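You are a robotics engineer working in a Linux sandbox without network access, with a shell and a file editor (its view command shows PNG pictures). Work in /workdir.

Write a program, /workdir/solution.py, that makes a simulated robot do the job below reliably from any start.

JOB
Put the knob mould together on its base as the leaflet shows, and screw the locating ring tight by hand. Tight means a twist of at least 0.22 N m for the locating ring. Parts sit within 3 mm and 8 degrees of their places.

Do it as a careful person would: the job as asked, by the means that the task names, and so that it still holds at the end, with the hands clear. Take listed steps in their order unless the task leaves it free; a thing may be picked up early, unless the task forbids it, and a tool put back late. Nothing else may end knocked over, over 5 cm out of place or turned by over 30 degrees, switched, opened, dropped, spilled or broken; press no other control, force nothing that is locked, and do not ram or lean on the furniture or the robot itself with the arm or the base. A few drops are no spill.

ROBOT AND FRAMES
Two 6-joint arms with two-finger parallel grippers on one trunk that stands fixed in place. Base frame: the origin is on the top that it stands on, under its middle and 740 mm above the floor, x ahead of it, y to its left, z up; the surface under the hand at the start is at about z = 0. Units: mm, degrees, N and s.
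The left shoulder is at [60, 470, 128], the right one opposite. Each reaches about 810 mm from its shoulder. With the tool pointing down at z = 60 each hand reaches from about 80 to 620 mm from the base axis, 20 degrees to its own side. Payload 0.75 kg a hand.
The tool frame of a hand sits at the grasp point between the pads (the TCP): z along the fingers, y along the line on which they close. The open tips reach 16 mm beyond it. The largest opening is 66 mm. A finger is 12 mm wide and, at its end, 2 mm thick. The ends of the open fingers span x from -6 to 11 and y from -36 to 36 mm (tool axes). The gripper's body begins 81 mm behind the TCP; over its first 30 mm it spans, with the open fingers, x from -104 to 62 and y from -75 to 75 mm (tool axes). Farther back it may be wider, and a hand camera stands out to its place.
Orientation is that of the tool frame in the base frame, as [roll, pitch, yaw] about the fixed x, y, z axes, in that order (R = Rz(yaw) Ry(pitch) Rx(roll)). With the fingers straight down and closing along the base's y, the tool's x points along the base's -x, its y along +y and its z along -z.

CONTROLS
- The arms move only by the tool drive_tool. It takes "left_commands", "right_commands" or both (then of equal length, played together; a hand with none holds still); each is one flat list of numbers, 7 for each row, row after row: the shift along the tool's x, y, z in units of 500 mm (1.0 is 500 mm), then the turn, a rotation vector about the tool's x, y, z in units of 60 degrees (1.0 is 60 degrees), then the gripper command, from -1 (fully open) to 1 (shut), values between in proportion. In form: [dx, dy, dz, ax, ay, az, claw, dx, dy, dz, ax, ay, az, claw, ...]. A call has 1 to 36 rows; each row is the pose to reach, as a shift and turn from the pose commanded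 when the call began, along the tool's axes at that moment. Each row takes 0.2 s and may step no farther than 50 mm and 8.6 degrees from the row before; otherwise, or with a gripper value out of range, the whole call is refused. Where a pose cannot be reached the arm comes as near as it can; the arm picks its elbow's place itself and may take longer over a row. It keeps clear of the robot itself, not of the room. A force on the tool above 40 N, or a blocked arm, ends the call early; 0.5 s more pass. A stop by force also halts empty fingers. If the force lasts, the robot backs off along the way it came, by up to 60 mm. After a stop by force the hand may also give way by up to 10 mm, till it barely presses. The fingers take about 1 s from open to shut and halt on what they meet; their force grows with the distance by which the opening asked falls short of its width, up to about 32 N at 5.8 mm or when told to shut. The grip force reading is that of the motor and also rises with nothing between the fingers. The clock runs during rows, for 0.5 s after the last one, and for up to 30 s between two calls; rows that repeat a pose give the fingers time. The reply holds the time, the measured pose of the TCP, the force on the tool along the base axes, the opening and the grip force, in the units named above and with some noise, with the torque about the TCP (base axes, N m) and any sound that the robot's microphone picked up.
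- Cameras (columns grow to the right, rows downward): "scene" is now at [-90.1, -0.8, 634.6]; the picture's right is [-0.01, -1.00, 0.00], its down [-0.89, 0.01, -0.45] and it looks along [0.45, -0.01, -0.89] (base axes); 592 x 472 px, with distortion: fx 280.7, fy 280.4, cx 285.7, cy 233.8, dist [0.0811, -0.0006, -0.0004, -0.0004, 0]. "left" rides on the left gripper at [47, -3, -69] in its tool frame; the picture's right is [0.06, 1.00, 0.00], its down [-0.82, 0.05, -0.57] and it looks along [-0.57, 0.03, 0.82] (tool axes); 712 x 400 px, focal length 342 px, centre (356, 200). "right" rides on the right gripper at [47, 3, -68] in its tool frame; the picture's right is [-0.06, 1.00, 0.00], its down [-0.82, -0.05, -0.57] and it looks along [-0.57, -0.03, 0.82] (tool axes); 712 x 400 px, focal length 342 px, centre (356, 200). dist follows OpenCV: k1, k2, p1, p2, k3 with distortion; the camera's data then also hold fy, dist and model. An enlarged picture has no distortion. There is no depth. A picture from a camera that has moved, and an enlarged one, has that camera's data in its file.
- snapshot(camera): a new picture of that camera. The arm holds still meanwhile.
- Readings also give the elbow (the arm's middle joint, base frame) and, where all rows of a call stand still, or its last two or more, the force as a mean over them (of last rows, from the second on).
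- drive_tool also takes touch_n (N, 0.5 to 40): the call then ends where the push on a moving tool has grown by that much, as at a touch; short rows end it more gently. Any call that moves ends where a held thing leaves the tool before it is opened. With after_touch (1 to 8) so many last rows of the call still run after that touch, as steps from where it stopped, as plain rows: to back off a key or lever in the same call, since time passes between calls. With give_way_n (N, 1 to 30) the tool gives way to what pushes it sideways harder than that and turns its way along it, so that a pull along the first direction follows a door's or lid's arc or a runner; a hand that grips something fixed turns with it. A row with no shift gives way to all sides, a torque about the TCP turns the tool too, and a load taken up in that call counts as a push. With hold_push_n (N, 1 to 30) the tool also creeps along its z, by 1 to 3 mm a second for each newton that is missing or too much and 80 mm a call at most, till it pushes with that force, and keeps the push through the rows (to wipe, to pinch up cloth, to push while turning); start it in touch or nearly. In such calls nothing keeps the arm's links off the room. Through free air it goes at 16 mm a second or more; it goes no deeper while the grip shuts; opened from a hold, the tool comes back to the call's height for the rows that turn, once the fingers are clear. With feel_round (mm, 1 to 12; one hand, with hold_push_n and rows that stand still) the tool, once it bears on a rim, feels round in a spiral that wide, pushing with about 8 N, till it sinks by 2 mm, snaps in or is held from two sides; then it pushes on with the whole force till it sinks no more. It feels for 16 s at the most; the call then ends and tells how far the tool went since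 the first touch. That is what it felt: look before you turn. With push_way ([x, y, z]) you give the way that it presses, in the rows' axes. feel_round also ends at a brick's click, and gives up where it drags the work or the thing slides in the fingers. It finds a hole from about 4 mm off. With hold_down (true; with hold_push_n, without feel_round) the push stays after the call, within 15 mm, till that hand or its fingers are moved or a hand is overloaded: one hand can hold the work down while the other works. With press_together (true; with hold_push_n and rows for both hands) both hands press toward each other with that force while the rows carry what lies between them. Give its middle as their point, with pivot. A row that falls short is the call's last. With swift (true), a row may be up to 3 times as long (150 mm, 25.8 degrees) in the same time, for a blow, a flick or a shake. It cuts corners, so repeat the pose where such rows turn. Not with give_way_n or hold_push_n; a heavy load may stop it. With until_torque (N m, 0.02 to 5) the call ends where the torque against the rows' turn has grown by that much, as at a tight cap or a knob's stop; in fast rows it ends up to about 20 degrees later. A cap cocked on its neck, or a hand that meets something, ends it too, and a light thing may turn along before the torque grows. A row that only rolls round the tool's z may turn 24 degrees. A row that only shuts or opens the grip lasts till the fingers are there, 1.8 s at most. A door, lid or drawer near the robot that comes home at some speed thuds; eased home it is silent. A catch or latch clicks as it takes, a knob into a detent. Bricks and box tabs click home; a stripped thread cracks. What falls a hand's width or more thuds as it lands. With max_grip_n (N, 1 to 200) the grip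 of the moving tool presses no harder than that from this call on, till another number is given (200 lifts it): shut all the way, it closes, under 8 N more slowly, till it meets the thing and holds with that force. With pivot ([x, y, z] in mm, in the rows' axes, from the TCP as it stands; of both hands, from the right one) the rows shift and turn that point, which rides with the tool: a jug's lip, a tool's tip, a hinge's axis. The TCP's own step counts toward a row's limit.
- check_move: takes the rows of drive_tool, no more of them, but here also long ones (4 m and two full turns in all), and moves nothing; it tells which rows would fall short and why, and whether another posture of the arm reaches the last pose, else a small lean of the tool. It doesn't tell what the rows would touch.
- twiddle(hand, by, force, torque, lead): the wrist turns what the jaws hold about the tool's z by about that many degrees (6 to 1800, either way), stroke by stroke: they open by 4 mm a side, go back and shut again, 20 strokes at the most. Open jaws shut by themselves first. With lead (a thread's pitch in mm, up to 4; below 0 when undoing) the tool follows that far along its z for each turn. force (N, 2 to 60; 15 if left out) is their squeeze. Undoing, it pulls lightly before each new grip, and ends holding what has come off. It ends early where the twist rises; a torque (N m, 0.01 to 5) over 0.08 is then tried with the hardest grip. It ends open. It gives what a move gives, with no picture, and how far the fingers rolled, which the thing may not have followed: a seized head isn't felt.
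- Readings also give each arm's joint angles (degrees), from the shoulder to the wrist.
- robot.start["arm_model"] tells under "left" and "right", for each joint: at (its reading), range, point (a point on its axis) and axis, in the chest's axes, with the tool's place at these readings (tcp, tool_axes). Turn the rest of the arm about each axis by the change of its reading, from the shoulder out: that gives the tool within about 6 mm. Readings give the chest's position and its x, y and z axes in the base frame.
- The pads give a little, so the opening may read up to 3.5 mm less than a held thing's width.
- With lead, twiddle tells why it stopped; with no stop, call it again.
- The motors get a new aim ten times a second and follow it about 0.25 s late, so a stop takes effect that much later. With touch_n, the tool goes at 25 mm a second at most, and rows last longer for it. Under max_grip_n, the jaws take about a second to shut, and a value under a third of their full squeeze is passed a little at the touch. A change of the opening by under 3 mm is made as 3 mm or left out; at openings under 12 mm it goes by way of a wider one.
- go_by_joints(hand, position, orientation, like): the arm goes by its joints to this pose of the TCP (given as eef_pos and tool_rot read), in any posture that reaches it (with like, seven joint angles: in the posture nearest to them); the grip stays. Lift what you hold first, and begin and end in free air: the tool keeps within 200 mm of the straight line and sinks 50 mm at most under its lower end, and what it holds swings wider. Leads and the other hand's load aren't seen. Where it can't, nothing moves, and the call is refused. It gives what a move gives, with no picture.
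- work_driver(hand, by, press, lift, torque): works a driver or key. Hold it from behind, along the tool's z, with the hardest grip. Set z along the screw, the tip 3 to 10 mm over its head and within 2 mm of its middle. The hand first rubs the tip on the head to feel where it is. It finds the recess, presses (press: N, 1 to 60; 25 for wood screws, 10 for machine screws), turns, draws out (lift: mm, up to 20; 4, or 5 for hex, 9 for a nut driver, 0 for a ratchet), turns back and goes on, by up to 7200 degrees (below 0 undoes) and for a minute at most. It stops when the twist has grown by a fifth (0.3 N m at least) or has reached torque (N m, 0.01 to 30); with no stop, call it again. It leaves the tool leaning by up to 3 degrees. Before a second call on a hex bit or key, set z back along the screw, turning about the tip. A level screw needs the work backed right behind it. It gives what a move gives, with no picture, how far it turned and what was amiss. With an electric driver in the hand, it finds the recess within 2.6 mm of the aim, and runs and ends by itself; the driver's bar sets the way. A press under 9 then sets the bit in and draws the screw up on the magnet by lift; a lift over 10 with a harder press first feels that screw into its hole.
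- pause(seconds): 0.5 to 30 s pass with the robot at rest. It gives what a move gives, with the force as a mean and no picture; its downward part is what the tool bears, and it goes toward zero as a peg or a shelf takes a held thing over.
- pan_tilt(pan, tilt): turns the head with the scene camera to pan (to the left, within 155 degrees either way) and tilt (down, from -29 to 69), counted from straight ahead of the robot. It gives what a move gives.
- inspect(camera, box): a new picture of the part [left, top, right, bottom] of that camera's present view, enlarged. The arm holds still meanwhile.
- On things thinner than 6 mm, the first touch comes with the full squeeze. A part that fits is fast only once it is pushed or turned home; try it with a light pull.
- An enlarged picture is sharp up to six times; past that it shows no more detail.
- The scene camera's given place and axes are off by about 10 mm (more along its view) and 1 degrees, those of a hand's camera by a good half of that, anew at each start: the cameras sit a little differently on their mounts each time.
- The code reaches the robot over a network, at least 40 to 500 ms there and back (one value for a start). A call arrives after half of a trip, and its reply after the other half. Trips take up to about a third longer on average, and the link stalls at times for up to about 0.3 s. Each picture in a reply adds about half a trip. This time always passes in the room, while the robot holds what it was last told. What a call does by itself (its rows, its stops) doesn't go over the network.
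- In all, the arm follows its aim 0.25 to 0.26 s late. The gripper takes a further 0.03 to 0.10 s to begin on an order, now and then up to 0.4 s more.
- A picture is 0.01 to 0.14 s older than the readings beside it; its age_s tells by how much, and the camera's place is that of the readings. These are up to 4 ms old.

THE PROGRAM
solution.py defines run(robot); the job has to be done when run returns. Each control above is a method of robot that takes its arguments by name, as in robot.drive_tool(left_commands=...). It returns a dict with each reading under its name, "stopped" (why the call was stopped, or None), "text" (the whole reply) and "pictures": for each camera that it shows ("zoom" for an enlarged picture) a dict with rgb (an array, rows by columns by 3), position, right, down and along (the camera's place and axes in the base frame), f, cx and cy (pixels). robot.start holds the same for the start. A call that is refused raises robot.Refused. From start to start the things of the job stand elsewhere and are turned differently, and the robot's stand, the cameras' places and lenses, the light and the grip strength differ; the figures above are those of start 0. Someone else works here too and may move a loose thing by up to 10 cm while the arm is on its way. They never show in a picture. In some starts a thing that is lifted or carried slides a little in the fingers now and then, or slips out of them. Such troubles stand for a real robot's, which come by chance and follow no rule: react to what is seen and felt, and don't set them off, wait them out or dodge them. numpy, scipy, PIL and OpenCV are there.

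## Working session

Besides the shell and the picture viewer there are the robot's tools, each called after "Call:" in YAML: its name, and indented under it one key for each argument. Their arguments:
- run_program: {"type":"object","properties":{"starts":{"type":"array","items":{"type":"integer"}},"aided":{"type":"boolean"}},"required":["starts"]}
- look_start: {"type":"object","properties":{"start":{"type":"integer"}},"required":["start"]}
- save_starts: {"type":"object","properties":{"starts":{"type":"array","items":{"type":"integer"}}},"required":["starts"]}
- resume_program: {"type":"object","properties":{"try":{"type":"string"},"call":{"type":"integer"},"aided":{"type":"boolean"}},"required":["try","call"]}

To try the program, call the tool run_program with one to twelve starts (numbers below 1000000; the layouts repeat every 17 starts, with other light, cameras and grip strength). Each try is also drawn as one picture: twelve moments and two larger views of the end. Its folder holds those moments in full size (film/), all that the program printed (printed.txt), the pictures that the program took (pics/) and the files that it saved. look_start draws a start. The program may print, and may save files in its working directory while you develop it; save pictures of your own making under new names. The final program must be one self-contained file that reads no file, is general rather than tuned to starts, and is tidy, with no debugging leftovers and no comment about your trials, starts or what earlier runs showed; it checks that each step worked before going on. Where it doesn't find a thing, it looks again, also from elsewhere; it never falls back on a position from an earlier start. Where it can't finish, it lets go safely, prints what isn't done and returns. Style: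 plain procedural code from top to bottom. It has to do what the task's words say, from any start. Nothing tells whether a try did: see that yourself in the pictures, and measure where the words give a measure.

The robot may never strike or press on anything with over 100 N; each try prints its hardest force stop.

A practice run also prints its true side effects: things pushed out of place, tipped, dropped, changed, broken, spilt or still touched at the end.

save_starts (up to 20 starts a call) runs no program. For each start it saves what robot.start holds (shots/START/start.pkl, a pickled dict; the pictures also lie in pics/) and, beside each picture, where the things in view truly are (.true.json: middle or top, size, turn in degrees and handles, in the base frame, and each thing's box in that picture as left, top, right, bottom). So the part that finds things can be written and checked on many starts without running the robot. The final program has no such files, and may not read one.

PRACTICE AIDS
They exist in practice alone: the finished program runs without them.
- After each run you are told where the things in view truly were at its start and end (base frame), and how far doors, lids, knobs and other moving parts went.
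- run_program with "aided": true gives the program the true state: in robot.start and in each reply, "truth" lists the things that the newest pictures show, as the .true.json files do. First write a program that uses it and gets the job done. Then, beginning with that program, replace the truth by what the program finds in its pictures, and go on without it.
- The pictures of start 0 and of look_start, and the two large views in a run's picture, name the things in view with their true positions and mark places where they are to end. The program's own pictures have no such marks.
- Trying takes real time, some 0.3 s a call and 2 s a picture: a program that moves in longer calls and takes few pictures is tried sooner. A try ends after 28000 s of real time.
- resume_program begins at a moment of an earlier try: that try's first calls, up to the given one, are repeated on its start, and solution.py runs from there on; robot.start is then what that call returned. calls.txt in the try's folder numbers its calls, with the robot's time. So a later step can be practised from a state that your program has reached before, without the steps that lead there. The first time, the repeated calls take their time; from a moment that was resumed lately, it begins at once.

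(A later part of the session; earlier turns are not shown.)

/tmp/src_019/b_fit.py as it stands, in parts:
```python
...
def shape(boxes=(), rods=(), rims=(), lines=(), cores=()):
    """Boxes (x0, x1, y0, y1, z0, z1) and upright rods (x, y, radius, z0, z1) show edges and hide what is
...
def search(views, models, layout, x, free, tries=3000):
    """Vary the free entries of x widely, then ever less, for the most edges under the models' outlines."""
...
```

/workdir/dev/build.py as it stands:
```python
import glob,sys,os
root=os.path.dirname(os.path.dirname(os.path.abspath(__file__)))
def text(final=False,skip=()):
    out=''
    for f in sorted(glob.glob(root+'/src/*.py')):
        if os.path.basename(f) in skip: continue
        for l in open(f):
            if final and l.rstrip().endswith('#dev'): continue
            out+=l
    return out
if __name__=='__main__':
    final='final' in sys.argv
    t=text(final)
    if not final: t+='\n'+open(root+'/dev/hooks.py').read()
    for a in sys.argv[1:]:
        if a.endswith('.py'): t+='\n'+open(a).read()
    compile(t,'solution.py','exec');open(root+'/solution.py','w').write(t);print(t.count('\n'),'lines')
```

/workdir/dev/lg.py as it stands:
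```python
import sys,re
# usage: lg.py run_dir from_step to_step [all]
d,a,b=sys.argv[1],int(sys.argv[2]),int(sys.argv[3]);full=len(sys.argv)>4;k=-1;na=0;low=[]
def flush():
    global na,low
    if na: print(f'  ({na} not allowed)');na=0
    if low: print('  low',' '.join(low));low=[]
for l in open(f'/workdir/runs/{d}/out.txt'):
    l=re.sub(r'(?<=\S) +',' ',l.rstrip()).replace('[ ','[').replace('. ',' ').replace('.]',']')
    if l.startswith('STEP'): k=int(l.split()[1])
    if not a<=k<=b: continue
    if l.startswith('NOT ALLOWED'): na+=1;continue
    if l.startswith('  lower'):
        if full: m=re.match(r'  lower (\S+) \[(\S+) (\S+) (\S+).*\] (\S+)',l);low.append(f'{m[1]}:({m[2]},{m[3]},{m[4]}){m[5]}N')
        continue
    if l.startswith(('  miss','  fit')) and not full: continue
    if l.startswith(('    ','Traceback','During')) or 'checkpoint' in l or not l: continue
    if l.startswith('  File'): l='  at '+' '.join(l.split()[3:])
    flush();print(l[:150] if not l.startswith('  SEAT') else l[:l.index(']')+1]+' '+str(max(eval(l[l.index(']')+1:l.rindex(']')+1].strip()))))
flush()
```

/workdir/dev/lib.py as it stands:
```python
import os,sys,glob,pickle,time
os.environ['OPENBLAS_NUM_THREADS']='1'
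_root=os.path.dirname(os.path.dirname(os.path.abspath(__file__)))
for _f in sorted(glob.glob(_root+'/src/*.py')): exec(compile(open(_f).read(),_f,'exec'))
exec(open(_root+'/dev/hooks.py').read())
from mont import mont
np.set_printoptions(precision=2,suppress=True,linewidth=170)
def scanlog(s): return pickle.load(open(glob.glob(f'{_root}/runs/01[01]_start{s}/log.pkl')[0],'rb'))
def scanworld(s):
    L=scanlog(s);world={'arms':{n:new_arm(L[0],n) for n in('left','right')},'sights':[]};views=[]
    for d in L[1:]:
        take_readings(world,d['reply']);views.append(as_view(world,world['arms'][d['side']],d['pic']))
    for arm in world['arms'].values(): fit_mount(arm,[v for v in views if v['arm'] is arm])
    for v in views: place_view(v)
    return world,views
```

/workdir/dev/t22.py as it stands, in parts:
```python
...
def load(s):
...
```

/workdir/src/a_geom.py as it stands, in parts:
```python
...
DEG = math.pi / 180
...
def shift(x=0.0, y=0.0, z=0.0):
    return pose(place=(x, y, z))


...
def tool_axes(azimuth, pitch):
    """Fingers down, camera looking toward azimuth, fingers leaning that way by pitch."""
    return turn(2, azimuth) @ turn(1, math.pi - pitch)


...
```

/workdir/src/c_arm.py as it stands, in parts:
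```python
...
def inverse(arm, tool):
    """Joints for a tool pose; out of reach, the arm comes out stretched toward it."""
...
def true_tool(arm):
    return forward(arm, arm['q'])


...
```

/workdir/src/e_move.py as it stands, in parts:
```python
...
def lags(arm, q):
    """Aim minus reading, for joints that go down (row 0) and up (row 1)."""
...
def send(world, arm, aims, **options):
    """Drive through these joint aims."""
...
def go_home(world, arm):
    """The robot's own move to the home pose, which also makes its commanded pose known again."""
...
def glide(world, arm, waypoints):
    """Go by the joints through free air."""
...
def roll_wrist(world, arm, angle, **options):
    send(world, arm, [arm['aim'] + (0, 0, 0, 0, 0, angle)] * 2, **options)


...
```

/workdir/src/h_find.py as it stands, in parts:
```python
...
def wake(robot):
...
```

```bash
cd /workdir; for s in 43 40 46; do echo == $s; python dev/lg.py 026_start$s 0 0 all | head -40; done; for s in 34 35 36 39 48 49; do echo == $s; python dev/lg.py 026_start$s 0 0 all | grep -E "PLAN|miss|low|SEAT|Trying"; done
```

```text
== 43
STEP 0 ejector plate 257 fit 15
PLAN ejector plate left 1.3 [147 294 1] [289 -41 14] [-73 -90 136 12 49 -127] [-64 -38 55 -5 65 27]
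  miss [0.69 -0.22 8.83 -0.12 -0.11 0.08] in hand [4.1 0 21.2] [-10.2 0.1]
  miss [-0.13 -0.15 -0.57 0.29 -0.11 -0.07] in hand [4.1 0 21.2] [-10.2 0.1]
  low 13:(1.2,-1,21.1)14N 3:(1.2,-1,21.2)1N 6:(0.2,1.2,19.1)5N 6:(0.2,1.2,19.1)8N 10:(0.2,1.1,19)8N
  miss [0.27 -2.15 7.7 -15.54 -0.16 0.63] in hand [1.7 0 21 ] [5.1 0 ]
   >> stopped in row 4 (left hand): the force on the tool passed its limit at 40 N (the readings are from after the stop); the commanded pose is now t
Trying again: the left arm was stopped (stopped in row 4 (left hand): the force on the tool passed its limit at 40 N (the readings are from after the 
   >> stopped in row 5 (left hand): the force on the tool passed its limit at 40 N (the readings are from after the stop); the commanded pose is now t
Clearing the hands again: the left arm was stopped (stopped in row 5 (left hand): the force on the tool passed its limit at 40 N (the readings are fro
   >> stopped in row 4 (left hand): the force on the tool passed its limit at 40 N (the readings are from after the stop); the commanded pose is now t
Clearing the hands again: the left arm was stopped (stopped in row 4 (left hand): the force on the tool passed its limit at 40 N (the readings are fro
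   >> stopped in row 6 (left hand): the force on the tool passed its limit at 40 N (the readings are from after the stop); the commanded pose is now t
Clearing the hands again: the left arm was stopped (stopped in row 6 (left hand): the force on the tool passed its limit at 40 N (the readings are fro
  at 1941, in run
  at 1893, in do_step
<run_path>.Trouble: the ejector plate could not be fitted
FAILED the ejector plate could not be fitted
cpu 39 mem 248
== 40
STEP 0 ejector plate 293 fit 19
PLAN ejector plate left 0.9 [163 256 -0] [292 263 14] [-67 -91 137 5 34 -19] [-37 -78 119 -12 44 61]
  miss [-1.7 -0.23 6.69 -0.01 0.13 -0.27] in hand [4.2 -0 21 ] [-9.9 -0 ]
  miss [0.68 0.04 -0.09 -0.29 0.39 -0.01] in hand [4.2 -0 21 ] [-9.9 0 ]
  miss [-0.29 0.1 -0.06 -0.27 0.54 -0.07] in hand [4.2 -0 21 ] [-9.9 0 ]
  low 14:(1.5,-0.3,20.6)20N 3:(0.1,1.6,19.4)-7N 3:(0.2,1.7,19.2)4N 6:(-0,1.9,18.3)8N 6:(-0.2,2,18.3)4N 10:(-0.2,2.1,18.2)10N
  miss [0.45 -2.24 7.88 -15.37 0.18 -0.47] in hand [1.7 -0 20.9] [5.4 -0.1]
  miss [0.14 -0.42 -0.03 -0.47 -0.01 -0.33] in hand [1.7 0 20.9] [5.5 -0.4]
  low 14:(2,-1.4,20.9)17N 3:(1.2,-0,20.7)-1N 6:(1.1,0.1,20.5)1N 10:(-0.1,1.7,18.6)2N 10:(-0.1,1.7,18.5)8N
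  miss [-0.68 -2.26 8.6 -16.09 0.31 0.01] in hand [-0.9 -0 20 ] [21.1 -0 ]
  miss [0.64 -0.86 0.01 -0.53 0.25 -0.04] in hand [-0.9 -0 20.1] [21.3 0 ]
  miss [-0.23 0.27 0.84 -0.27 1.07 -0.01] in hand [-0.9 0 20.1] [21.2 -0.1]
  low 15:(1,-0.5,21.2)15N 3:(-0.2,0.2,20.4)-6N 3:(-0.1,0.2,20.4)-3N 6:(-0.2,1.3,19.5)3N 6:(-0.3,1.4,19.4)5N 10:(-0.3,1.4,19.3)11N
  miss [-0.13 -3.99 8.39 -15.93 -0.22 0.06] in hand [-3.3 -0 18.5] [34.8 -0.2]
Trying again: the ejector plate does not go in.
  low -6:(-0.2,0.3,0.3)14N
  fit032 mould sup [0.66] n [332] x [-0 0 0 0 0 0]
  MOULD [0.9 -0.2 -1.8 -0.7 -0.5 -0.4]
PLAN ejector plate left 1.2 [150 260 0] [292 263 14] [-67 -86 132 -0 44 23] [-42 -75 114 -0 51 47]
  miss [-1.28 -0.75 7.95 0.21 0.14 -0.15] in hand [2.5 -0 18.5] [-0.1 -0.2]
  miss [-0.09 -0.44 -0.1 -0.39 0.34 0.34] in hand [2.5 0 18.5] [-0.1 -0.2]
  low -6:(-0.1,0.1,-0.2)22N
  SEAT ejector plate [0.36 0.49 -0.16 -0.13 -0.05 0.11] 0.86
== 46
STEP 0 ejector plate 230 fit 15
  (17 not allowed)
PLAN ejector plate left 4.6 [194 345 0] [288 158 14] [-20 -78 130 -22 63 -27] [-62 -46 74 14 89 25]
Trying again: the ejector plate does not go in.
  low -7:(-0.7,-1,0.5)28N
  fit017 mould sup [0.64] n [312] x [0 -0 -0 -0 -0 -0]
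  MOULD [0.2 1.5 0.6 -0.2 -0.2 -0 ]
PLAN ejector plate left 0.9 [149 259 0] [288 158 14] [-63 -92 138 -8 35 33] [-51 -67 104 -9 46 45]
  miss [-0.23 0.35 7.58 0.31 -0.15 -0.44] in hand [3.9 -0 19.5] [-9.9 0.1]
  miss [-0.53 1.11 0.11 0.21 0.58 0.39] in hand [3.9 -0 19.5] [-9.9 -0 ]
  miss [-0.02 -0.75 0.95 -0.41 0.29 -0.05] in hand [4 -0 19.5] [-10 0.4]
  miss [-0.08 -0.41 1.28 -0.28 0.33 0.06] in hand [4 -0.1 19.5] [-10 0.5]
  low 11:(0.2,-2.2,19.8)20N 3:(0.2,-2.1,19.9)1N 6:(-0.3,-2.1,19.8)1N 10:(-0.3,-2.1,19.7)8N
  fit024 ejector plate sup [0.24 0.87] n [64 80] x [0.5 0.4 0.2 -0.8 0.6 0.3]
  miss [0.3 3.73 6.23 16.1 -0.11 0.47] in hand [5.9 0 19.2] [-25 -0.2]
  miss [-0.18 0.44 0.66 -0.19 0.07 0.02] in hand [6 -0 19.2] [-25 -0.1]
  low -5:(0.7,-0.2,-0.3)17N
  SEAT ejector plate [0.37 0.09 -0.04 0.25 -0.01 0.48] 0.93
== 34
PLAN ejector plate left 1.0 [190 216 0] [235 9 14] [-70 -78 123 15 44 -90] [-68 -51 77 -5 54 25]
  miss [-0.55 -0.22 7.59 -0.25 0.51 0.13] in hand [4.5 0 19.9] [-10.1 0.1]
  miss [-0.26 -0.26 1.17 -0.07 0.12 0.16] in hand [4.5 0 19.9] [-10.1 0.1]
  low -9:(0.4,-0.2,0.1)18N
  SEAT ejector plate [-0.07 0.36 -0.05 0.13 -0.03 -0.03] 0.91
== 35
  (58 not allowed)
PLAN ejector plate left 1.6 [154 329 0] [154 279 0] [-96 -82 135 26 60 32] [-95 -75 125 26 62 34]
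Trying again: the ejector plate is not where it was.
PLAN ejector plate left 1.1 [137 254 -0] [290 105 14] [-62 -87 133 -15 43 95] [-55 -60 93 -8 49 40]
  miss [-0.54 -0.72 7.12 -0.48 0.11 0.4 ] in hand [3.9 0.1 19.6] [-9.8 -0.5]
  miss [0.81 0.43 -0.96 -0.09 -0.38 -0.08] in hand [3.9 0 19.6] [-10 -0.2]
  miss [-0.69 0.16 1.15 -0.25 0.28 -0.12] in hand [3.9 0.1 19.6] [-9.9 -0.6]
  miss [-0.14 -0.41 0.98 -0.12 -0 -0.01] in hand [3.9 0.1 19.6] [-9.9 -0.7]
  low 11:(-0.2,0.6,17.2)16N 3:(0.2,-0.3,14.8)-6N 3:(0.1,-0.6,13.3)0N 3:(0.2,-0.3,10.9)-1N 3:(0,0.4,10)-1N 3:(0.3,0.4,8.5)-1N 3:(0.3,-0.3,6.6)-2N 3:(0.3,-0.5,6)0N 6:(0.2,-0.4,2.5)-2N 6:(0.1,-0.5,0.4)2N 6:(-0.1,-0.2,0)11N 10:(-0.1,-0.1,0.1)13N
  SEAT ejector plate [0.31 -0.23 0.04 0.43 0.04 -0.01] 0.91
== 36
PLAN ejector plate left 0.9 [24 248 -1] [184 61 14] [-105 -92 138 11 36 -51] [-72 -62 95 -4 47 21]
  miss [-0.94 0.56 7.23 0.05 0.09 -0.07] in hand [4.8 0.1 20.5] [-10.1 0 ]
  miss [-0.48 0.28 0.78 0.03 0.51 0.31] in hand [4.8 0.2 20.5] [-10.1 -0.3]
  low -9:(-0.5,-0.4,-0.4)22N
  SEAT ejector plate [0.19 -0.45 -0.12 0.52 -0.03 -0.04] 0.93
== 39
  (1 not allowed)
PLAN ejector plate left 1.4 [123 303 1] [237 110 14] [-70 -95 141 1 45 13] [-64 -60 93 -0 57 26]
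  miss [-0.38 2.3 6.24 0.24 0.23 -0.27] in hand [2.3 -0.2 20.2] [-0.9 0.5]
  miss [0.2 1.3 -1.35 0.54 -0.17 -0.2 ] in hand [2.2 -0 19.5] [-0 0.3]
  miss [-1.11 -3.94 1.58 -0.51 0.34 -0.12] in hand [2.3 0 19.4] [-0.1 0.2]
  miss [0.29 -0.25 -0.68 0.07 -0.13 -0.13] in hand [2.2 -0.1 19.5] [0 0.4]
  low -7:(0.4,0,-0.2)18N
  SEAT ejector plate [0.08 -0.35 -0.26 0.63 -0.09 0.17] 0.91
== 48
PLAN ejector plate left 0.8 [115 170 1] [286 57 14] [-81 -79 124 4 36 -16] [-59 -54 83 -6 53 34]
Trying again: the ejector plate is not where it was.
PLAN ejector plate left 0.8 [97 136 1] [286 57 14] [-86 -74 117 6 38 -22] [-59 -54 83 -6 53 34]
  miss [-0.96 0.32 7.27 -0.1 0.37 0.22] in hand [3.1 0 20.5] [-9.7 0 ]
  miss [-0.31 0.3 -0.77 0.27 -0.12 -0.16] in hand [3.1 0 20.5] [-9.8 0.1]
  low -7:(0.5,-0.2,-0.1)15N
  SEAT ejector plate [-0.02 0.54 -0.06 0.09 -0.01 -0.03] 0.91
== 49
PLAN ejector plate left 1.3 [146 308 -0] [237 109 14] [-61 -95 140 -0 44 -51] [-64 -60 93 -0 58 26]
  miss [-0.65 -0.81 7.94 -0.09 0.27 -0.38] in hand [2.2 0 18.3] [0.3 -0 ]
  miss [-0.05 0.07 -0.09 0.16 -0.03 -0.17] in hand [2.2 0 18.3] [0.2 0 ]
  low -6:(0.6,-0.5,0)16N
  SEAT ejector plate [0.02 -0.13 -0.03 0.07 -0.01 0.23] 0.92
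```

```bash
cd /workdir; cat dev/layouts.py; python dev/lg.py 026_start49 5 6 all | head -40; ls runs/026_start49 | head -30; ls runs/026_start49/pics | wc -l
```

```text
# true places seen in practice (None/missing = not reported)
L={
0:dict(base=(240,10),leaf=(553,-38,-98),ej=(193,216,9),core=(106,329,-161),cav=(382,236,-90),spring=[(385,-171),(245,-460)],insert=[(233,149),(323,-69)],bush=[(138,-226)],ring=[(384,-82)]),
1:dict(base=(290,110),leaf=(605,179,-93),core=(304,333,-87),cav=(408,360,-88),spring=[(296,-63)],insert=[(477,-143),(414,-351)],bush=[(375,220)],ring=[(121,-171)]),
2:dict(base=(190,60),leaf=(507,45,-96),ej=(29,249,-64),core=(170,291,87),cav=(311,178,76),spring=[(131,-86)],insert=[(430,-279),(188,-267)],bush=[(339,-132)],ring=[(128,-182)]),
3:dict(base=(290,60),leaf=(567,142,-98),core=(315,267,-57),cav=(393,70,93),spring=[(440,-149),(247,-243)],insert=[(153,-118),(262,-80)],bush=[(532,-237)],ring=[(247,-391)]),
4:dict(base=(290,10),leaf=(575,-24,-92),ej=(159,209,105),core=(429,166,-91),cav=(464,345,-134),spring=[(337,-409),(284,-302)],insert=[(194,6),(366,-65)],bush=[(418,-177)],ring=[(269,-247)]),
5:dict(base=(240,110),leaf=(544,13,-86),core=(232,324,-105),cav=(361,326,-110),spring=[(160,32),(356,-210)],insert=[(345,38),(234,-179)],bush=[],ring=[]),
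6:dict(base=(290,260),leaf=(605,255,-87),ej=(160,254,-53),core=(238,602,-19),cav=(474,580,84),spring=[(439,274),(219,59)],insert=[(319,-148),(291,130)],bush=[(466,-21)],ring=[(447,117)]),
7:dict(base=(240,10),leaf=(539,-9,-91),ej=(143,299,-75),core=(253,241,-94),cav=(429,341,160),spring=[(30,78),(328,-56)],insert=[(148,-247),(385,-413)],bush=[(244,-313)],ring=[(407,-336)]),
8:dict(base=(290,-40),leaf=(609,-81,-94),core=(343,243,-96),cav=(425,196,-90),spring=[(474,-36)],insert=[(191,67)],bush=[(297,-171)],ring=[(262,-245)]),
9:dict(base=(290,-40),leaf=(595,-32,-91),core=(255,270,89),cav=(482,292,-160),spring=[(509,-363),(262,-183)],insert=[(352,-482),(160,-38)],bush=[],ring=[(404,-292)]),
10:dict(base=(290,60),leaf=(551,-19,-90),core=(262,326,82),cav=(432,398,37),spring=[(206,-231),(230,-301)],insert=[(512,-275),(169,-158)],bush=[(250,-103)],ring=[(404,20)]),
11:dict(base=(240,10),leaf=(551,47,-92),core=(254,352,-91),cav=(362,188,-89),spring=[(362,-174)],insert=[(411,50),(148,-197)],bush=[(473,-205)],ring=[(329,-83)]),
12:dict(base=(290,160),leaf=(547,102,-81),ej=(197,346,22),core=(327,398,-92),cav=(458,481,-170),spring=[(282,-131)],insert=[(160,-195)],bush=[(370,36)],ring=[(470,-242)]),
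13:dict(base=(240,60),leaf=(565,3,-86),ej=(21,217,137),core=(197,325,-83),cav=(354,323,-97),spring=[(394,-3),(220,-345)],insert=[(341,39),(199,-251)],bush=[(112,-20)],ring=[(383,-165)]),
14:dict(base=(290,60),leaf=(534,73,-92),core=(315,304,40),cav=(523,367,-7),spring=[(465,-235)],insert=[(396,86),(141,-201)],bush=[],ring=[(107,-134)]),
15:dict(base=(240,110),leaf=(531,136,-100),core=(289,330,-68),cav=(479,407,177),spring=[(257,-283)],insert=[(340,130),(191,-290)],bush=[(205,-214)],ring=[]),
16:dict(base=(290,60),leaf=(585,49,-92),ej=(164,158,-113),core=(230,330,40),cav=(405,278,79),spring=[(320,-304)],insert=[(442,-200),(243,-196)],bush=[(227,-315)],ring=[(136,-93)]),
}
STEP 5 guide pillar 612 fit 43
PLAN guide pillar right 2.3 [301 -205 6] [237 173 26] [35 -49 79 22 94 -149] [78 -36 51 -19 38 29]
  miss [2.25 2.43 7.72 0.5 -1.13 0.15] in hand [29.5 -0.5 44.6] [-36.9 0.8]
  miss [0.06 0.35 0.33 -0.17 0.21 -0.28] in hand [29.6 -0.5 44.5] [-36.9 0.8]
  low -6:(-1.3,0.4,0.2)12N
  SEAT guide pillar [0.25 -1.2 -0.28 -0.31 -0.11 -0 ] 0.88
STEP 6 guide pillar 693 fit 48
PLAN guide pillar right 0.1 [301 -255 6] [237 45 26] [41 -87 125 2 31 -5] [70 -51 71 2 51 -5]
  fit050 guide pillar sup [0.37 0.74 0.7 0.17 0.22 0 0.92 0.85] n [39 29] x [0.2 -0.2 -0.6 0.3 -0 -0.1]
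  fit051 guide pillar sup [0.42 0.74 0.71 0.17 0.22 0 0.93 0.85] n [49 28] x [0.1 -0.7 -0.2 -0.4 -0.1 0.1]
  fit052 guide pillar sup [0.32 0.72 0.64 0 0.38 0 0 0.81] n [42 25] x [1 0.1 -1.4 0.4 0.3 -0.2]
  fit053 guide pillar sup [0.45 0.7 0.64 0 0.35 0 0 0.79] n [47 32] x [0.9 1 -1.1 1.4 -0.4 -0.5]
  fit054 guide pillar sup [0.31 0.7 0.93 0 0.45 0 0 0.94] n [47 17] x [1.7 0.4 -1.6 0.9 -0.3 -0.3]
  fit055 guide pillar sup [0.33 0.69 0.92 0 0.44 0 0 0.96] n [47 20] x [1.1 0.2 -0.7 0.9 0.5 -0.4]
  fit056 guide pillar sup [0.32 0.56 0.74 0 0.28 0.48 0.62 0.77] n [42 17] x [0.4 -0.2 -0.7 0.2 -0.9 -0.1]
  fit057 guide pillar sup [0.34 0.57 0.76 0 0.25 0.48 0.62 0.77] n [46 17] x [0.1 -0.2 -0.2 0.2 -0.2 -0.1]
Trying again: the guide pillar does not go in.
  low -7:(1.6,0.4,-4.6)6N
  fit058 mould sup [0.68 0.68 0.49 0.59 0.92 0.58 0.71] n [277] x [0 -0 0 -0 0 0]
  fit059 mould sup [0.68 0.67 0.49 0.64 0.92 0.58 0.71] n [278] x [-0 -0 0 -0 0 -0]
  fit060 mould sup [0.68 0.68 0.49 0.64 0.92 0.58 0.71] n [276] x [-0 0 0 -0 0 0]
  fit061 mould sup [0.67 0.68 0.49 0.64 0.92 0.58 0.71] n [272] x [0 -0 -0 -0 0 -0]
  fit062 mould sup [0.51 0.35 0.21 0.45 0.22 0.18 0.48] n [174] x [0 0.3 -0 0.8 -0.2 0.2]
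  fit063 mould sup [0.69 0.91 0.45 0.52 0.74 0.63 0.84] n [291] x [-0 -0 0 -0 0 -0]
  MOULD [0.7 1.3 -1.5 0.6 -0.3 0.3]
PLAN guide pillar right 0.2 [130 -19 0] [237 45 26] [77 -63 95 14 41 -37] [70 -51 71 2 51 -5]
  fit064 guide pillar sup [0.08] n [14] x [-0.6 -1.9 -0.4 0.1 -1.2 0 ]
Trying again: the guide pillar is not where it was.
  fit065 mould sup [0.69 0.65 0.49 0.69 0.86 0.58 0.59] n [281] x [0 -0 -0 -0 0 -0]
  fit066 mould sup [0.67 0.67 0.49 0.69 0.89 0.58 0.59] n [273] x [-0 0 0 0 -0 0]
  fit067 mould sup [0.28 0.3 0.29 0.43 0.25 0.05 0.16] n [107] x [-0 0.1 0.2 0.2 -0 0 ]
  fit068 mould sup [0.67 0.65 0.49 0.69 0.89 0.63 0.65] n [274] x [0 -0 -0 -0 -0 0]
  fit069 mould sup [0.49 0.36 0.21 0.46 0.17 0.04 0.52] n [166] x [0.2 0 -0.7 0.5 -0.3 0.7]
  fit070 mould sup [0.7 0.9 0.53 0.45 0.74 0.58 0.85] n [310] x [-0 0 0 0 0 0]
  MOULD [0.4 0.8 -1.7 0.5 -0.2 0.3]
   dumped 1 [130.1 -18.98 0 ]
Trying again: no guide pillar is to be seen.
  fit071 mould sup [0.69 0.64 0.55 0.54 0.86 0.58 0.65] n [279] x [-0 0 0 0 -0 0]
  fit072 mould sup [0.68 0.64 0.55 0.54 0.86 0.58 0.65] n [276] x [0 0 -0 0 -0 -0]
  fit073 mould sup [0.31 0.27 0.31 0.37 0.28 0.3 0.16] n [113] x [-0.7 1.1 1.8 0.9 -0.2 0.5]
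calls.txt
film
film.png
fit001.jpg
fit002.jpg
fit003.jpg
fit004.jpg
fit005.jpg
fit006.jpg
fit007.jpg
fit008.jpg
fit009.jpg
fit010.jpg
fit011.jpg
fit012.jpg
fit013.jpg
fit014.jpg
fit015.jpg
fit016.jpg
fit017.jpg
fit018.jpg
fit019.jpg
fit020.jpg
fit021.jpg
fit022.jpg
fit023.jpg
fit024.jpg
fit025.jpg
fit026.jpg
fit027.jpg
574
```

```bash
cd /workdir; grep -l "not between" runs/*/out.txt runs/*/printed.txt 2>/dev/null; grep -h "not between" runs/*/out.txt | sort | uniq -c; grep -h ">>" runs/*/out.txt | cut -c1-90 | sed 's/[0-9]\+/N/g' | sort | uniq -c | sort -rn | head; grep -h "commanded pose" runs/026_start43/out.txt | sed -n 2p; for d in runs/026_* runs/019_*; do echo $d $(grep -h "in hand" $d/out.txt | wc -l); done | head -0; python - <<'E'
import re,glob
# in-hand changes: print first in-hand pose per PLAN for each run
for d in sorted(glob.glob('/workdir/runs/026_*')):
    out=[];kind=None;first=False
    for l in open(d+'/out.txt'):
        if l.startswith('PLAN'): kind=' '.join(l.split()[1:3]);first=True
        if 'in hand' in l and first:
            first=False;m=re.search(r'in hand \[(.*?)\] \[(.*?)\]',l);a=[float(v) for v in m[1].split()];b=[float(v) for v in m[2].split()]
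            out.append(f"{kind.split()[0][:3]+kind.split()[1][:3]}:{a[0]:.0f},{a[2]:.0f}/{b[0]:.0f}")
    print(d[-2:],' '.join(out))
E
```

```text
runs/019_start17/out.txt
runs/019_start31/out.txt
runs/020_start28/out.txt
      1     raise Trouble(f"the {thing['kind']} is not between the fingers")
      1 <run_path>.Trouble: the sprue bush is not between the fingers
      1 FAILED the sprue bush is not between the fingers
      2 Trying again: the ejector plate is not between the fingers.
     15    >> stopped in row N (left hand): the force on the tool passed its limit at N N (the re
      6    >> stopped in row N (left hand): the torque grew by the amount asked; the commanded po
      3    >> stopped in row N (right hand): the force on the tool passed its limit at N N (the r
      2    >> stopped in row N (right hand): the force on the tool passed its limit at N N (the 
      2    >> stopped in row N (left hand): the held thing left the tool; the commanded pose is n
      1    >> stopped in row N (left hand): the held thing left the tool; the commanded pose is no
Trying again: the left arm was stopped (stopped in row 4 (left hand): the force on the tool passed its limit at 40 N (the readings are from after the stop); the commanded pose is now the measured one).
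34 ejepla:4,20/-10 ejepin:14,43/-19 ejepin:8,43/-10 sprrig:5,20/-11 sprrig:5,21/-10 guipil:16,50/-19 guipil:16,49/-19 corpla:4,20/-10 corins:8,29/-19 corins:10,29/-20 cavpla:3,20/-10 sprbus:15,44/-20 locrin:6,20/-19
35 ejepla:4,20/-10 ejepin:14,44/-18 ejepin:13,44/-19 sprlef:4,21/-10 sprlef:8,21/-20 guipil:30,45/-37 guipil:17,50/-20 corpla:4,20/-10 corins:8,29/-28 corins:9,30/-20 cavpla:4,22/-10 sprbus:14,44/-20 locrin:4,19/-28
36 ejepla:5,20/-10 ejepin:15,43/-20 ejepin:14,43/-19 sprrig:7,21/-20 sprlef:11,20/-33 sprrig:8,22/-20 guipil:16,50/-19 guipil:16,50/-20 corpla:4,21/-10 corins:9,29/-20 corins:5,28/-10 cavpla:4,21/-10 sprbus:13,45/-20 locrin:6,20/-20
37 
39 ejepla:2,20/-1 ejepin:20,42/-29 ejepin:13,44/-18 sprlef:5,20/-10 sprrig:7,21/-20 guipil:30,44/-37 guipil:16,51/-20 corpla:4,20/-10 corins:6,28/-10 corins:8,29/-19 cavpla:6,28/-11 sprbus:15,44/-20 locrin:8,20/-29
40 ejepla:4,21/-10 ejepla:2,18/-0
43 ejepla:4,21/-10
46 ejepla:4,20/-10 ejepin:5,41/-10 ejepin:14,42/-20 sprlef:4,19/-9 sprlef:4,21/-19 guipil:30,43/-38 guipil:16,50/-20 corpla:4,20/-10 corins:8,29/-19 corins:12,28/-28 cavpla:3,20/-10 sprbus:9,45/-10 locrin:9,21/-36
48 ejepla:3,20/-10 ejepin:15,43/-21 ejepin:8,43/-9 sprrig:8,21/-20 sprrig:5,21/-10 guipil:24,48/-29 guipil:16,49/-19 corpla:3,20/-10 corins:8,28/-19 corins:11,28/-28 cavpla:8,22/-29 sprbus:14,44/-20 locrin:5,21/-20
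49 ejepla:2,18/0 ejepin:16,43/-26 ejepin:14,42/-18 sprlef:5,21/-10 sprrig:7,22/-20 guipil:30,45/-37
```

```bash
cd /workdir; python - <<'E'
import cv2,numpy as np
a=[cv2.imread(f'runs/026_start49/fit{n:03d}.jpg') for n in (48,49,50)]
w=max(x.shape[1] for x in a)
im=np.vstack([np.hstack([a[0],a[1]])[:, :w],a[2]])
cv2.imwrite('/tmp/v.jpg',im)
E
tail -5 runs/026_start49/calls.txt | cut -c1-200
```

```text
1258 1708.3 s snapshot
1259 1708.5 s check_move
1260 1711.5 s drive_tool
1261 1712.5 s drive_tool
1262 1713.6 s drive_tool
```

View /tmp/v.jpg

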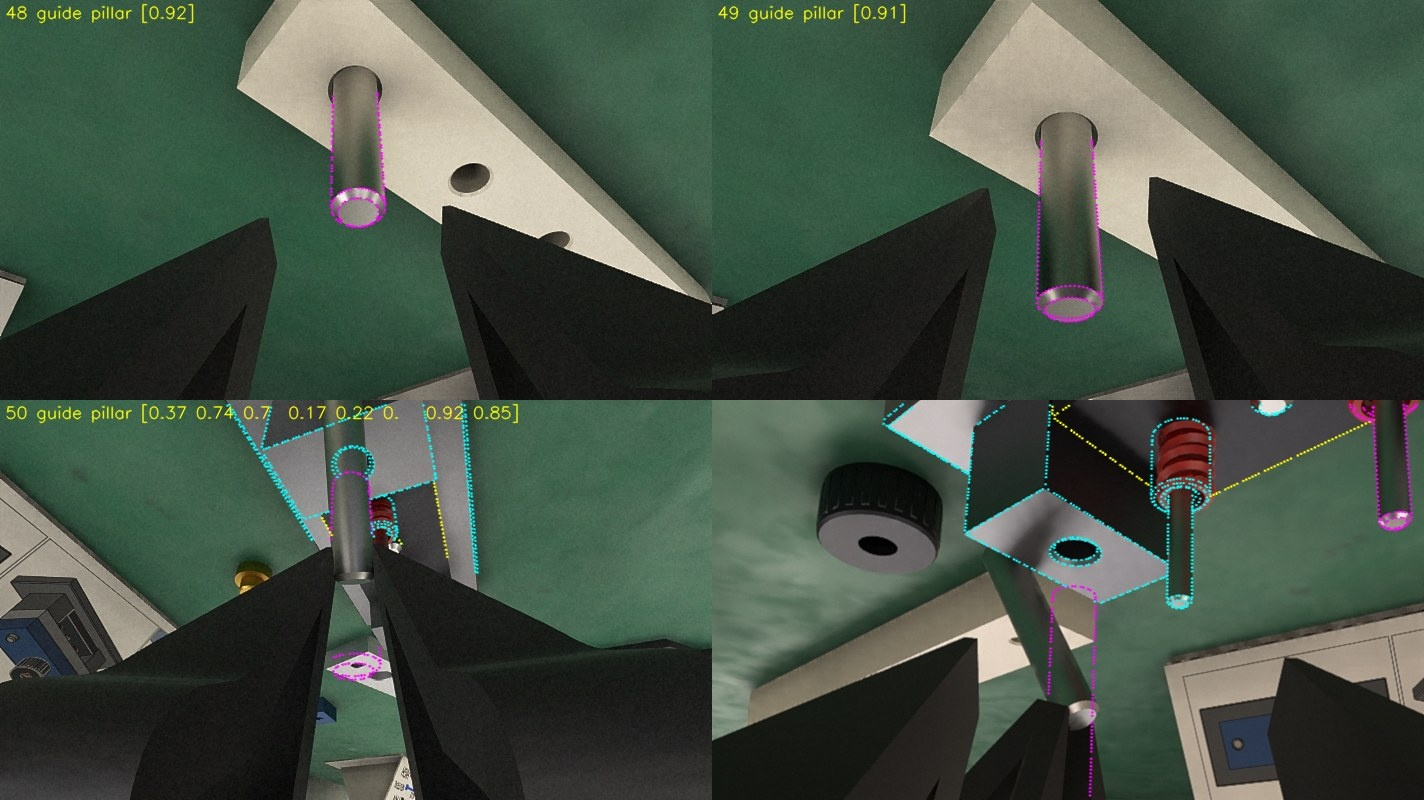

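```bash
cd /workdir; for s in 17 31; do echo == $s; python dev/lg.py 019_start$s 0 1 all | head -16 | cut -c1-170; done; grep -h "left the tool" runs/*/out.txt | cut -c1-260; grep -n "^5[0-9][0-9] " runs/026_start49/calls.txt | awk '$2>690 && $2<740' | tr '\n' ';'
```

```text
== 17
STEP 0 ejector plate 276 fit 15
PLAN ejector plate left 1.0 [190 215 0] [236 8 14] [-70 -78 123 15 44 -90] [-68 -51 77 -5 54 25]
   >> stopped in row 12 (left hand): the held thing left the tool; the commanded pose is now the measured one
Trying again: the ejector plate is not between the fingers.
   dumped 1 [190.3 211.93 41.89]
PLAN ejector plate left 1.0 [191 216 0] [236 8 14] [-70 -78 123 15 45 -90] [-68 -51 77 -5 54 25]
  miss [-0.62 0.08 8.15 -0.09 0.33 -0.16] in hand [3.3 0 19.5] [-9.8 0.1]
  miss [0.02 -0.41 0.08 -0.11 -0.04 -0.05] in hand [3.3 0 19.5] [-9.9 0.2]
  low -7:(0.3,-1,0)14N
  SEAT ejector plate [0.3 0.43 -0.14 -0.03 -0.06 0.16] 0.92
STEP 1 ejector pin 387 fit 23
PLAN ejector pin right 0.4 [300 -207 6] [237 35 16] [49 -80 119 -4 31 7] [68 -51 74 10 49 -27]
  miss [-0.48 0.34 8.69 0.67 -0.29 0.19] in hand [13.5 -0.2 42.6] [-18.7 0.2]
  miss [-0.14 0.17 0.15 0.54 0.24 -0.16] in hand [13.4 -0.1 42.7] [-18.7 0.1]
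  low -9:(1.8,1.2,-0.7)14N
  SEAT ejector pin [0.41 -0.19 -0.56 -0.24 -0.09 0 ] 0.91
== 31
STEP 0 ejector plate 256 fit 15
PLAN ejector plate left 0.8 [115 169 -0] [286 57 14] [-81 -79 124 4 36 -16] [-59 -54 83 -6 53 34]
   >> stopped in row 14 (left hand): the held thing left the tool; the commanded pose is now the measured one
Trying again: the ejector plate is not between the fingers.
   dumped 1 [115.62 164.94 47.66]
PLAN ejector plate left 0.8 [114 170 -1] [286 57 14] [-81 -79 124 4 35 -17] [-59 -54 83 -6 53 34]
  miss [-1.42 0.67 7.51 0.04 0.21 -0.05] in hand [3.6 0.1 20 ] [-10 -0]
  miss [-0.58 -0.13 0.85 0.02 0.25 -0.23] in hand [3.5 0.2 20.1] [-9.9 -0.7]
  low -6:(-0.4,-0.5,-0.2)14N -11:(-0.4,-0.5,-0.3)20N
  SEAT ejector plate [-0.09 -0.25 0.09 0.03 0.03 -0.04] 0.91
STEP 1 ejector pin 367 fit 23
PLAN ejector pin right 0.4 [351 -159 4] [286 84 16] [47 -68 104 -1 35 3] [65 -38 51 10 59 -29]
  miss [0.3 -1.71 7.2 -0.22 0.22 -0.01] in hand [13.5 -0 42.7] [-19.5 0.1]
  miss [0.41 0.27 0.38 0.11 -0.16 -0.01] in hand [13.5 -0 42.8] [-19.5 0.1]
  low -9:(1.7,1.1,-0.7)13N
  SEAT ejector pin [0.4 -0.48 -1.2 0.03 0.33 -0 ] 0.94
   >> stopped in row 12 (left hand): the held thing left the tool; the commanded pose is now the measured one
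   >> stopped in row 14 (left hand): the held thing left the tool; the commanded pose is now the measured one
   >> stopped in row 3 (left hand): the held thing left the tool; the commanded pose is now the measured one
<run_path>.Trouble: the left arm was stopped (stopped in row 3 (left hand): the held thing left the tool; the commanded pose is now the measured one)
FAILED the left arm was stopped (stopped in row 3 (left hand): the held thing left the tool; the commanded pose is now the measured one)
503:503 690.5 s drive_tool;504:504 690.6 s check_move;505:505 693.0 s drive_tool;506:506 693.1 s inspect;507:507 694.2 s check_move;508:508 698.4 s drive_tool;509:509 699.2 s go_by_joints;510:510 699.4 s check_move;511:511 706.2 s drive_tool;512:512 707.1 s go_by_joints;513:513 707.3 s check_move;514:514 707.4 s check_move;515:515 708.7 s drive_tool;516:516 709.0 s check_move;517:517 712.6 s drive_tool;518:518 712.7 s inspect;519:519 713.1 s check_move;520:520 715.3 s drive_tool;521:521 715.4 s inspect;522:522 717.1 s drive_tool;523:523 718.6 s drive_tool;524:524 720.1 s drive_tool;525:525 721.7 s drive_tool;526:526 721.9 s check_move;527:527 725.7 s drive_tool;528:528 725.9 s check_move;529:529 731.7 s drive_tool;530:530 732.0 s check_move;531:531 732.2 s check_move;532:532 737.6 s drive_tool;533:533 739.0 s drive_tool;
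```

```bash
cd /workdir; cp -r src /tmp/src_026; cat > dev/stop_main.py <<'E'
def run(robot):
    np.set_printoptions(precision=2,suppress=True,linewidth=170)
    world=wake(robot);arm=world['arms']['left']
    for far in (0,1):
        q0=inverse(arm,shift(250+200*far,300-150*far,200)@tool_axes(-0.5,0.2))
        def probe(tag):
            out=[]
            for s in (1,-1):
                send(world,arm,[q0+s*6*DEG]*2);send(world,arm,[q0+s*k*DEG for k in (4,2,1,0,0,0)]);out.append(arm['read']-q0)
            print(tag,(np.mean(out,0)/DEG).round(2),'lagmean',(lags(arm,q0).mean(0)/DEG).round(2))
        glide(world,arm,[q0]);probe('before')
        for k in range(2):
            try: roll_wrist(world,arm,100*DEG,until_torque=0.02);print('no stop')
            except Trouble as t: print(t)
            print('aim-read',((arm['aim']-arm['read'])/DEG).round(2))
            probe('after')
        glide(world,arm,[arm['home']]);go_home(world,arm)
E
python dev/build.py dev/stop_main.py
```

```text
1943 lines
```

Call:
run_program:
  starts: [0]

```text
start 0: the program ran to its end; ended at 96 s after 68 calls; force stops 0; side effects: none; picture: runs/027_start0/film.png
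truly, at the start (base frame, mm): ejector plate middle [193.0, 216.0, 7.0], turned 9.0 degrees; core plate middle [106.0, 329.0, 9.0], turned -161.0 degrees; cavity plate middle [382.0, 236.0, 14.0], turned -90.0 degrees; ejector pin middle [305.0, -155.0, 34.0], turned -90.0 degrees; guide pillar middle [305.0, -305.0, 37.0], turned -90.0 degrees; return spring middle [385.0, -171.0, 10.0], turned 83.0 degrees; core insert middle [233.0, 149.0, 10.0], turned -77.0 degrees; ejector pin middle [305.0, -205.0, 34.0], turned -90.0 degrees; guide pillar middle [305.0, -355.0, 37.0], turned -90.0 degrees; return spring middle [245.0, -460.0, 10.0], turned -128.0 degrees; core insert middle [323.0, -69.0, 10.0], turned -75.0 degrees; sprue bush middle [138.0, -226.0, 18.0], turned -146.0 degrees; locating ring middle [384.0, -82.0, 10.0], turned -32.0 degrees; mould base middle [240.0, 10.0, 24.0], turned -90.0 degrees; mould leaflet middle [553.0, -38.0, 133.0], turned -98.0 degrees
truly, at the end (base frame, mm): ejector plate middle [193.0, 216.0, 7.0], turned 9.0 degrees; core plate middle [106.0, 329.0, 9.0], turned -161.0 degrees; cavity plate middle [382.0, 236.0, 14.0], turned -90.0 degrees; ejector pin middle [305.0, -155.0, 34.0], turned -90.0 degrees; guide pillar middle [305.0, -305.0, 37.0], turned -90.0 degrees; return spring middle [385.0, -171.0, 10.0], turned 83.0 degrees; core insert middle [233.0, 149.0, 10.0], turned -77.0 degrees; ejector pin middle [305.0, -205.0, 34.0], turned -90.0 degrees; guide pillar middle [305.0, -355.0, 37.0], turned -90.0 degrees; return spring middle [245.0, -460.0, 10.0], turned -128.0 degrees; core insert middle [323.0, -69.0, 10.0], turned -75.0 degrees; sprue bush middle [138.0, -226.0, 18.0], turned -146.0 degrees;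 locating ring middle [384.0, -82.0, 10.0], turned -32.0 degrees; red test plug middle [222.0, 636.0, 6.0], turned 0.0 degrees; brown test plug middle [270.0, 636.0, 6.0], turned 0.0 degrees; blue test plug middle [174.0, 636.0, 6.0], turned 0.0 degrees
before [-0.08  0.58  0.33  0.11  0.16  0.04] lagmean [ 0.   -0.49 -0.47  0.05  0.    0.  ]
no stop
aim-read [-0.15 -0.28 -0.19  0.04 -0.22  0.01]
after [ 0.06  0.38  0.4   0.04 -0.04  0.17] lagmean [ 0.   -0.49 -0.47  0.05  0.    0.  ]
no stop
aim-read [ 0.15 -0.16 -0.24 -0.2  -0.04  0.65]
after [ 0.28  0.68  0.33 -0.1  -0.1   0.26] lagmean [ 0.   -0.49 -0.47  0.05  0.    0.  ]
before [ 0.06  1.43  0.58 -0.02  0.08  0.3 ] lagmean [ 0.   -1.32 -0.47  0.04  0.    0.  ]
no stop
aim-read [ 0.03 -0.76  0.03 -0.13 -0.27  0.2 ]
after [0.05 1.49 0.03 0.11 0.65 0.04] lagmean [ 0.   -1.32 -0.47  0.04  0.    0.  ]
no stop
aim-read [ 0.   -0.61 -0.33 -0.03  0.05  0.19]
after [-0.04  1.35  0.41  0.14  0.07 -0.02] lagmean [ 0.   -1.32 -0.47  0.04  0.    0.  ]
```

```bash
cd /workdir; sed -i 's/try: roll_wrist(world,arm,100\*DEG,until_torque=0.02);print(.no stop.)/try: send(world,arm,[q0+np.array([0,s,s,0,0,0])*2*DEG for s in (-1,1,-1,1,0)],touch_n=0.5);print("no stop")/' dev/stop_main.py; python dev/build.py dev/stop_main.py
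```

```text
1943 lines
```

Call:
run_program:
  starts: [0]

```text
start 0: the program ran to its end; ended at 75 s after 64 calls; force stops 0; side effects: none; picture: runs/028_start0/film.png
truly, at the start (base frame, mm): ejector plate middle [193.0, 216.0, 7.0], turned 9.0 degrees; core plate middle [106.0, 329.0, 9.0], turned -161.0 degrees; cavity plate middle [382.0, 236.0, 14.0], turned -90.0 degrees; ejector pin middle [305.0, -155.0, 34.0], turned -90.0 degrees; guide pillar middle [305.0, -305.0, 37.0], turned -90.0 degrees; return spring middle [385.0, -171.0, 10.0], turned 83.0 degrees; core insert middle [233.0, 149.0, 10.0], turned -77.0 degrees; ejector pin middle [305.0, -205.0, 34.0], turned -90.0 degrees; guide pillar middle [305.0, -355.0, 37.0], turned -90.0 degrees; return spring middle [245.0, -460.0, 10.0], turned -128.0 degrees; core insert middle [323.0, -69.0, 10.0], turned -75.0 degrees; sprue bush middle [138.0, -226.0, 18.0], turned -146.0 degrees; locating ring middle [384.0, -82.0, 10.0], turned -32.0 degrees; mould base middle [240.0, 10.0, 24.0], turned -90.0 degrees; mould leaflet middle [553.0, -38.0, 133.0], turned -98.0 degrees
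truly, at the end (base frame, mm): ejector plate middle [193.0, 216.0, 7.0], turned 9.0 degrees; core plate middle [106.0, 329.0, 9.0], turned -161.0 degrees; cavity plate middle [382.0, 236.0, 14.0], turned -90.0 degrees; ejector pin middle [305.0, -155.0, 34.0], turned -90.0 degrees; guide pillar middle [305.0, -305.0, 37.0], turned -90.0 degrees; return spring middle [385.0, -171.0, 10.0], turned 83.0 degrees; core insert middle [233.0, 149.0, 10.0], turned -77.0 degrees; ejector pin middle [305.0, -205.0, 34.0], turned -90.0 degrees; guide pillar middle [305.0, -355.0, 37.0], turned -90.0 degrees; return spring middle [245.0, -460.0, 10.0], turned -128.0 degrees; core insert middle [323.0, -69.0, 10.0], turned -75.0 degrees; sprue bush middle [138.0, -226.0, 18.0], turned -146.0 degrees; locating ring middle [384.0, -82.0, 10.0], turned -32.0 degrees; red test plug middle [222.0, 636.0, 6.0], turned 0.0 degrees; brown test plug middle [270.0, 636.0, 6.0], turned 0.0 degrees; blue test plug middle [174.0, 636.0, 6.0], turned 0.0 degrees
before [ 0.13  0.56  0.4  -0.08  0.01  0.11] lagmean [ 0.   -0.49 -0.47  0.05  0.    0.  ]
   >> stopped in row 1 (left hand): the force on the tool changed by as much as was asked; the commanded pose now lies on the row's line, as far along as the tool got
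the left arm was stopped (stopped in row 1 (left hand): the force on the tool changed by as much as was asked; the commanded pose now lies on the row's line, as far along as the tool got)
aim-read [ 0.   -0.49 -0.47  0.05  0.    0.  ]
after [0.1  0.79 0.19 0.03 0.54 0.1 ] lagmean [ 0.   -0.49 -0.47  0.05  0.    0.  ]
   >> stopped in row 1 (left hand): the force on the tool changed by as much as was asked; the commanded pose now lies on the row's line, as far along as the tool got
the left arm was stopped (stopped in row 1 (left hand): the force on the tool changed by as much as was asked; the commanded pose now lies on the row's line, as far along as the tool got)
aim-read [ 0.   -0.5  -0.47  0.05  0.    0.  ]
after [ 0.75  0.66  0.56 -0.22 -0.24  0.79] lagmean [ 0.   -0.49 -0.47  0.05  0.    0.  ]
before [ 0.06  1.3   0.71 -0.05 -0.16 -0.15] lagmean [ 0.   -1.32 -0.47  0.04  0.    0.  ]
   >> stopped in row 1 (left hand): the force on the tool changed by as much as was asked; the commanded pose now lies on the row's line, as far along as the tool got
the left arm was stopped (stopped in row 1 (left hand): the force on the tool changed by as much as was asked; the commanded pose now lies on the row's line, as far along as the tool got)
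aim-read [ 0.   -1.32 -0.47  0.04  0.    0.  ]
after [ 0.18  1.83 -0.41  0.09  0.39  0.27] lagmean [ 0.   -1.32 -0.47  0.04  0.    0.  ]
   >> stopped in row 1 (left hand): the force on the tool changed by as much as was asked; the commanded pose now lies on the row's line, as far along as the tool got
the left arm was stopped (stopped in row 1 (left hand): the force on the tool changed by as much as was asked; the commanded pose now lies on the row's line, as far along as the tool got)
aim-read [ 0.   -1.33 -0.47  0.04  0.    0.  ]
after [-0.06  1.77  0.58  0.34 -0.6   0.04] lagmean [ 0.   -1.32 -0.47  0.04  0.    0.  ]
```

```bash
cd /workdir; ls runs/02[0-5]_*/log.pkl; cat dev/t24.py; grep -c ">> stopped" runs/02[0-5]_*/out.txt; python - <<'E'
import pickle,numpy as np
np.set_printoptions(precision=2,suppress=True,linewidth=170)
L=pickle.load(open('/workdir/runs/025_start28/log.pkl','rb'))
D=np.pi/180
for i,(n,h,aim0,aims,before,after,f,t) in enumerate(L):
    jump=norm=np.abs(aim0-L[i-1][3][-1]).max()/D if i and L[i-1][0]==n else 0
    if jump>0.3 or i%12==0: print(i,n,'JUMP' if jump>0.3 else '',((aims[-1]-after)/D)[1:3],((after-before)/D)[1:3],f[2])
E
```

```text
runs/020_start28/log.pkl
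runs/021_start28/log.pkl
runs/022_start28/log.pkl
runs/023_start28/log.pkl
runs/024_start28/log.pkl
runs/025_start28/log.pkl
from lib import *
d=sys.argv[1]
_,world=pickle.load(open(glob.glob(f'{_root}/runs/{d}/w_*.pkl')[0],'rb')) if 0 else pickle.load(open(glob.glob(f'../runs/{d}/w_*.pkl')[0],'rb'))
L=pickle.load(open(f'../runs/{d}/log.pkl','rb'))
for name,held,a0,some,before,read,F,T in L[-int(sys.argv[2]):]:
    arm=world['arms'][name];t=forward(arm,read)
    J=np.array([np.r_[(forward(arm,read+1e-4*u)-t)[:3,3]/1000,to_vector(forward(arm,read+1e-4*u)@invert(t))[3:]] for u in np.eye(6)])/1e-4
    tau=-J@np.r_[F,T]
    print(((some[-1]-read)/DEG).round(1),tau.round(2),np.round(F),t[:3,3].round(1))
runs/020_start28/out.txt:1
runs/021_start28/out.txt:0
runs/022_start28/out.txt:1
runs/023_start28/out.txt:0
runs/024_start28/out.txt:0
runs/025_start28/out.txt:2
0 left  [-1.16  0.08] [-47.9   19.86] 5.4
2 right JUMP [ 0.09 -0.22] [0.08 0.05] -0.7
12 right  [-2.26 -0.79] [-0.03 -0.2 ] -4.1
24 right  [-2.08 -0.8 ] [-5.84 -1.11] -6.2
36 left  [-0.14 -0.04] [0.03 0.62] 10.1
48 left JUMP [-1.42 -0.43] [-0.01  0.01] 4.0
60 left  [-0.09  0.16] [24.38  6.15] 3.0
72 right  [-1.28 -0.52] [-0.03  0.06] -3.7
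84 right  [-0.24 -0.76] [ 0.71 -1.05] -2.6
96 left  [-1.04 -0.79] [-25.39  -6.63] -5.4
108 left  [-1.41 -0.26] [0. 0.] 0.1
120 left  [-1.43 -0.39] [ 0.07 -0.12] 0.0
132 left  [-1.5 -0.5] [ 0.08 -0.1 ] 0.0
144 left  [-1.58 -0.4 ] [ 0.02 -0.02] -0.5
156 left  [-1.46 -0.68] [-0.07  0.11] 1.0
168 left  [-1.35 -0.31] [-0.02  0.05] 1.8
180 left  [-1.37 -0.33] [-0.01  0.02] -0.4
192 left  [-1.57 -0.08] [ 0.02 -0.03] 0.4
204 left  [-1.43 -0.28] [-0.02  0.06] 0.8
216 left  [-1.39 -0.4 ] [ 0.05 -0.06] 0.3
228 left  [-1.47 -0.29] [ 0.04 -0.07] -0.1
240 left  [-1.46 -0.15] [ 0.02 -0.05] -0.8
252 left  [-1.35 -0.29] [-0.03  0.04] -0.5
264 left  [-1.29 -0.37] [ 0.01 -0.04] -0.2
276 left  [-1.13 -0.71] [-0.  0.] 0.6
```

```bash
cd /workdir; cat > dev/stop_main.py <<'E'
def run(robot):
    np.set_printoptions(precision=2,suppress=True,linewidth=170)
    world=wake(robot);arm=world['arms']['left']
    place=lambda z: inverse(arm,shift(390,70,z)@tool_axes(-0.9,0.0))
    q0=place(130)
    def probe(tag):
        out=[]
        for s in (1,-1,1,-1):
            send(world,arm,[q0+s*3*DEG]*2);send(world,arm,[q0+s*k*DEG for k in (2,1,0,0,0)]);out.append(arm['read']-q0)
        print(tag,(np.mean(out,0)/DEG).round(2),'lagmean',(lags(arm,q0).mean(0)/DEG).round(2))
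    glide(world,arm,[place(250),q0]);probe('before')
    for k in range(3):
        try: send(world,arm,[place(z) for z in range(100,-70,-5)]);print('no stop')
        except Trouble as t: print(t)
        print('at',true_tool(arm)[:3,3],arm['force'])
        send(world,arm,[place(z) for z in (40,70,100,130)])
        probe('after')
E
python dev/build.py dev/stop_main.py
```

```text
1943 lines
```

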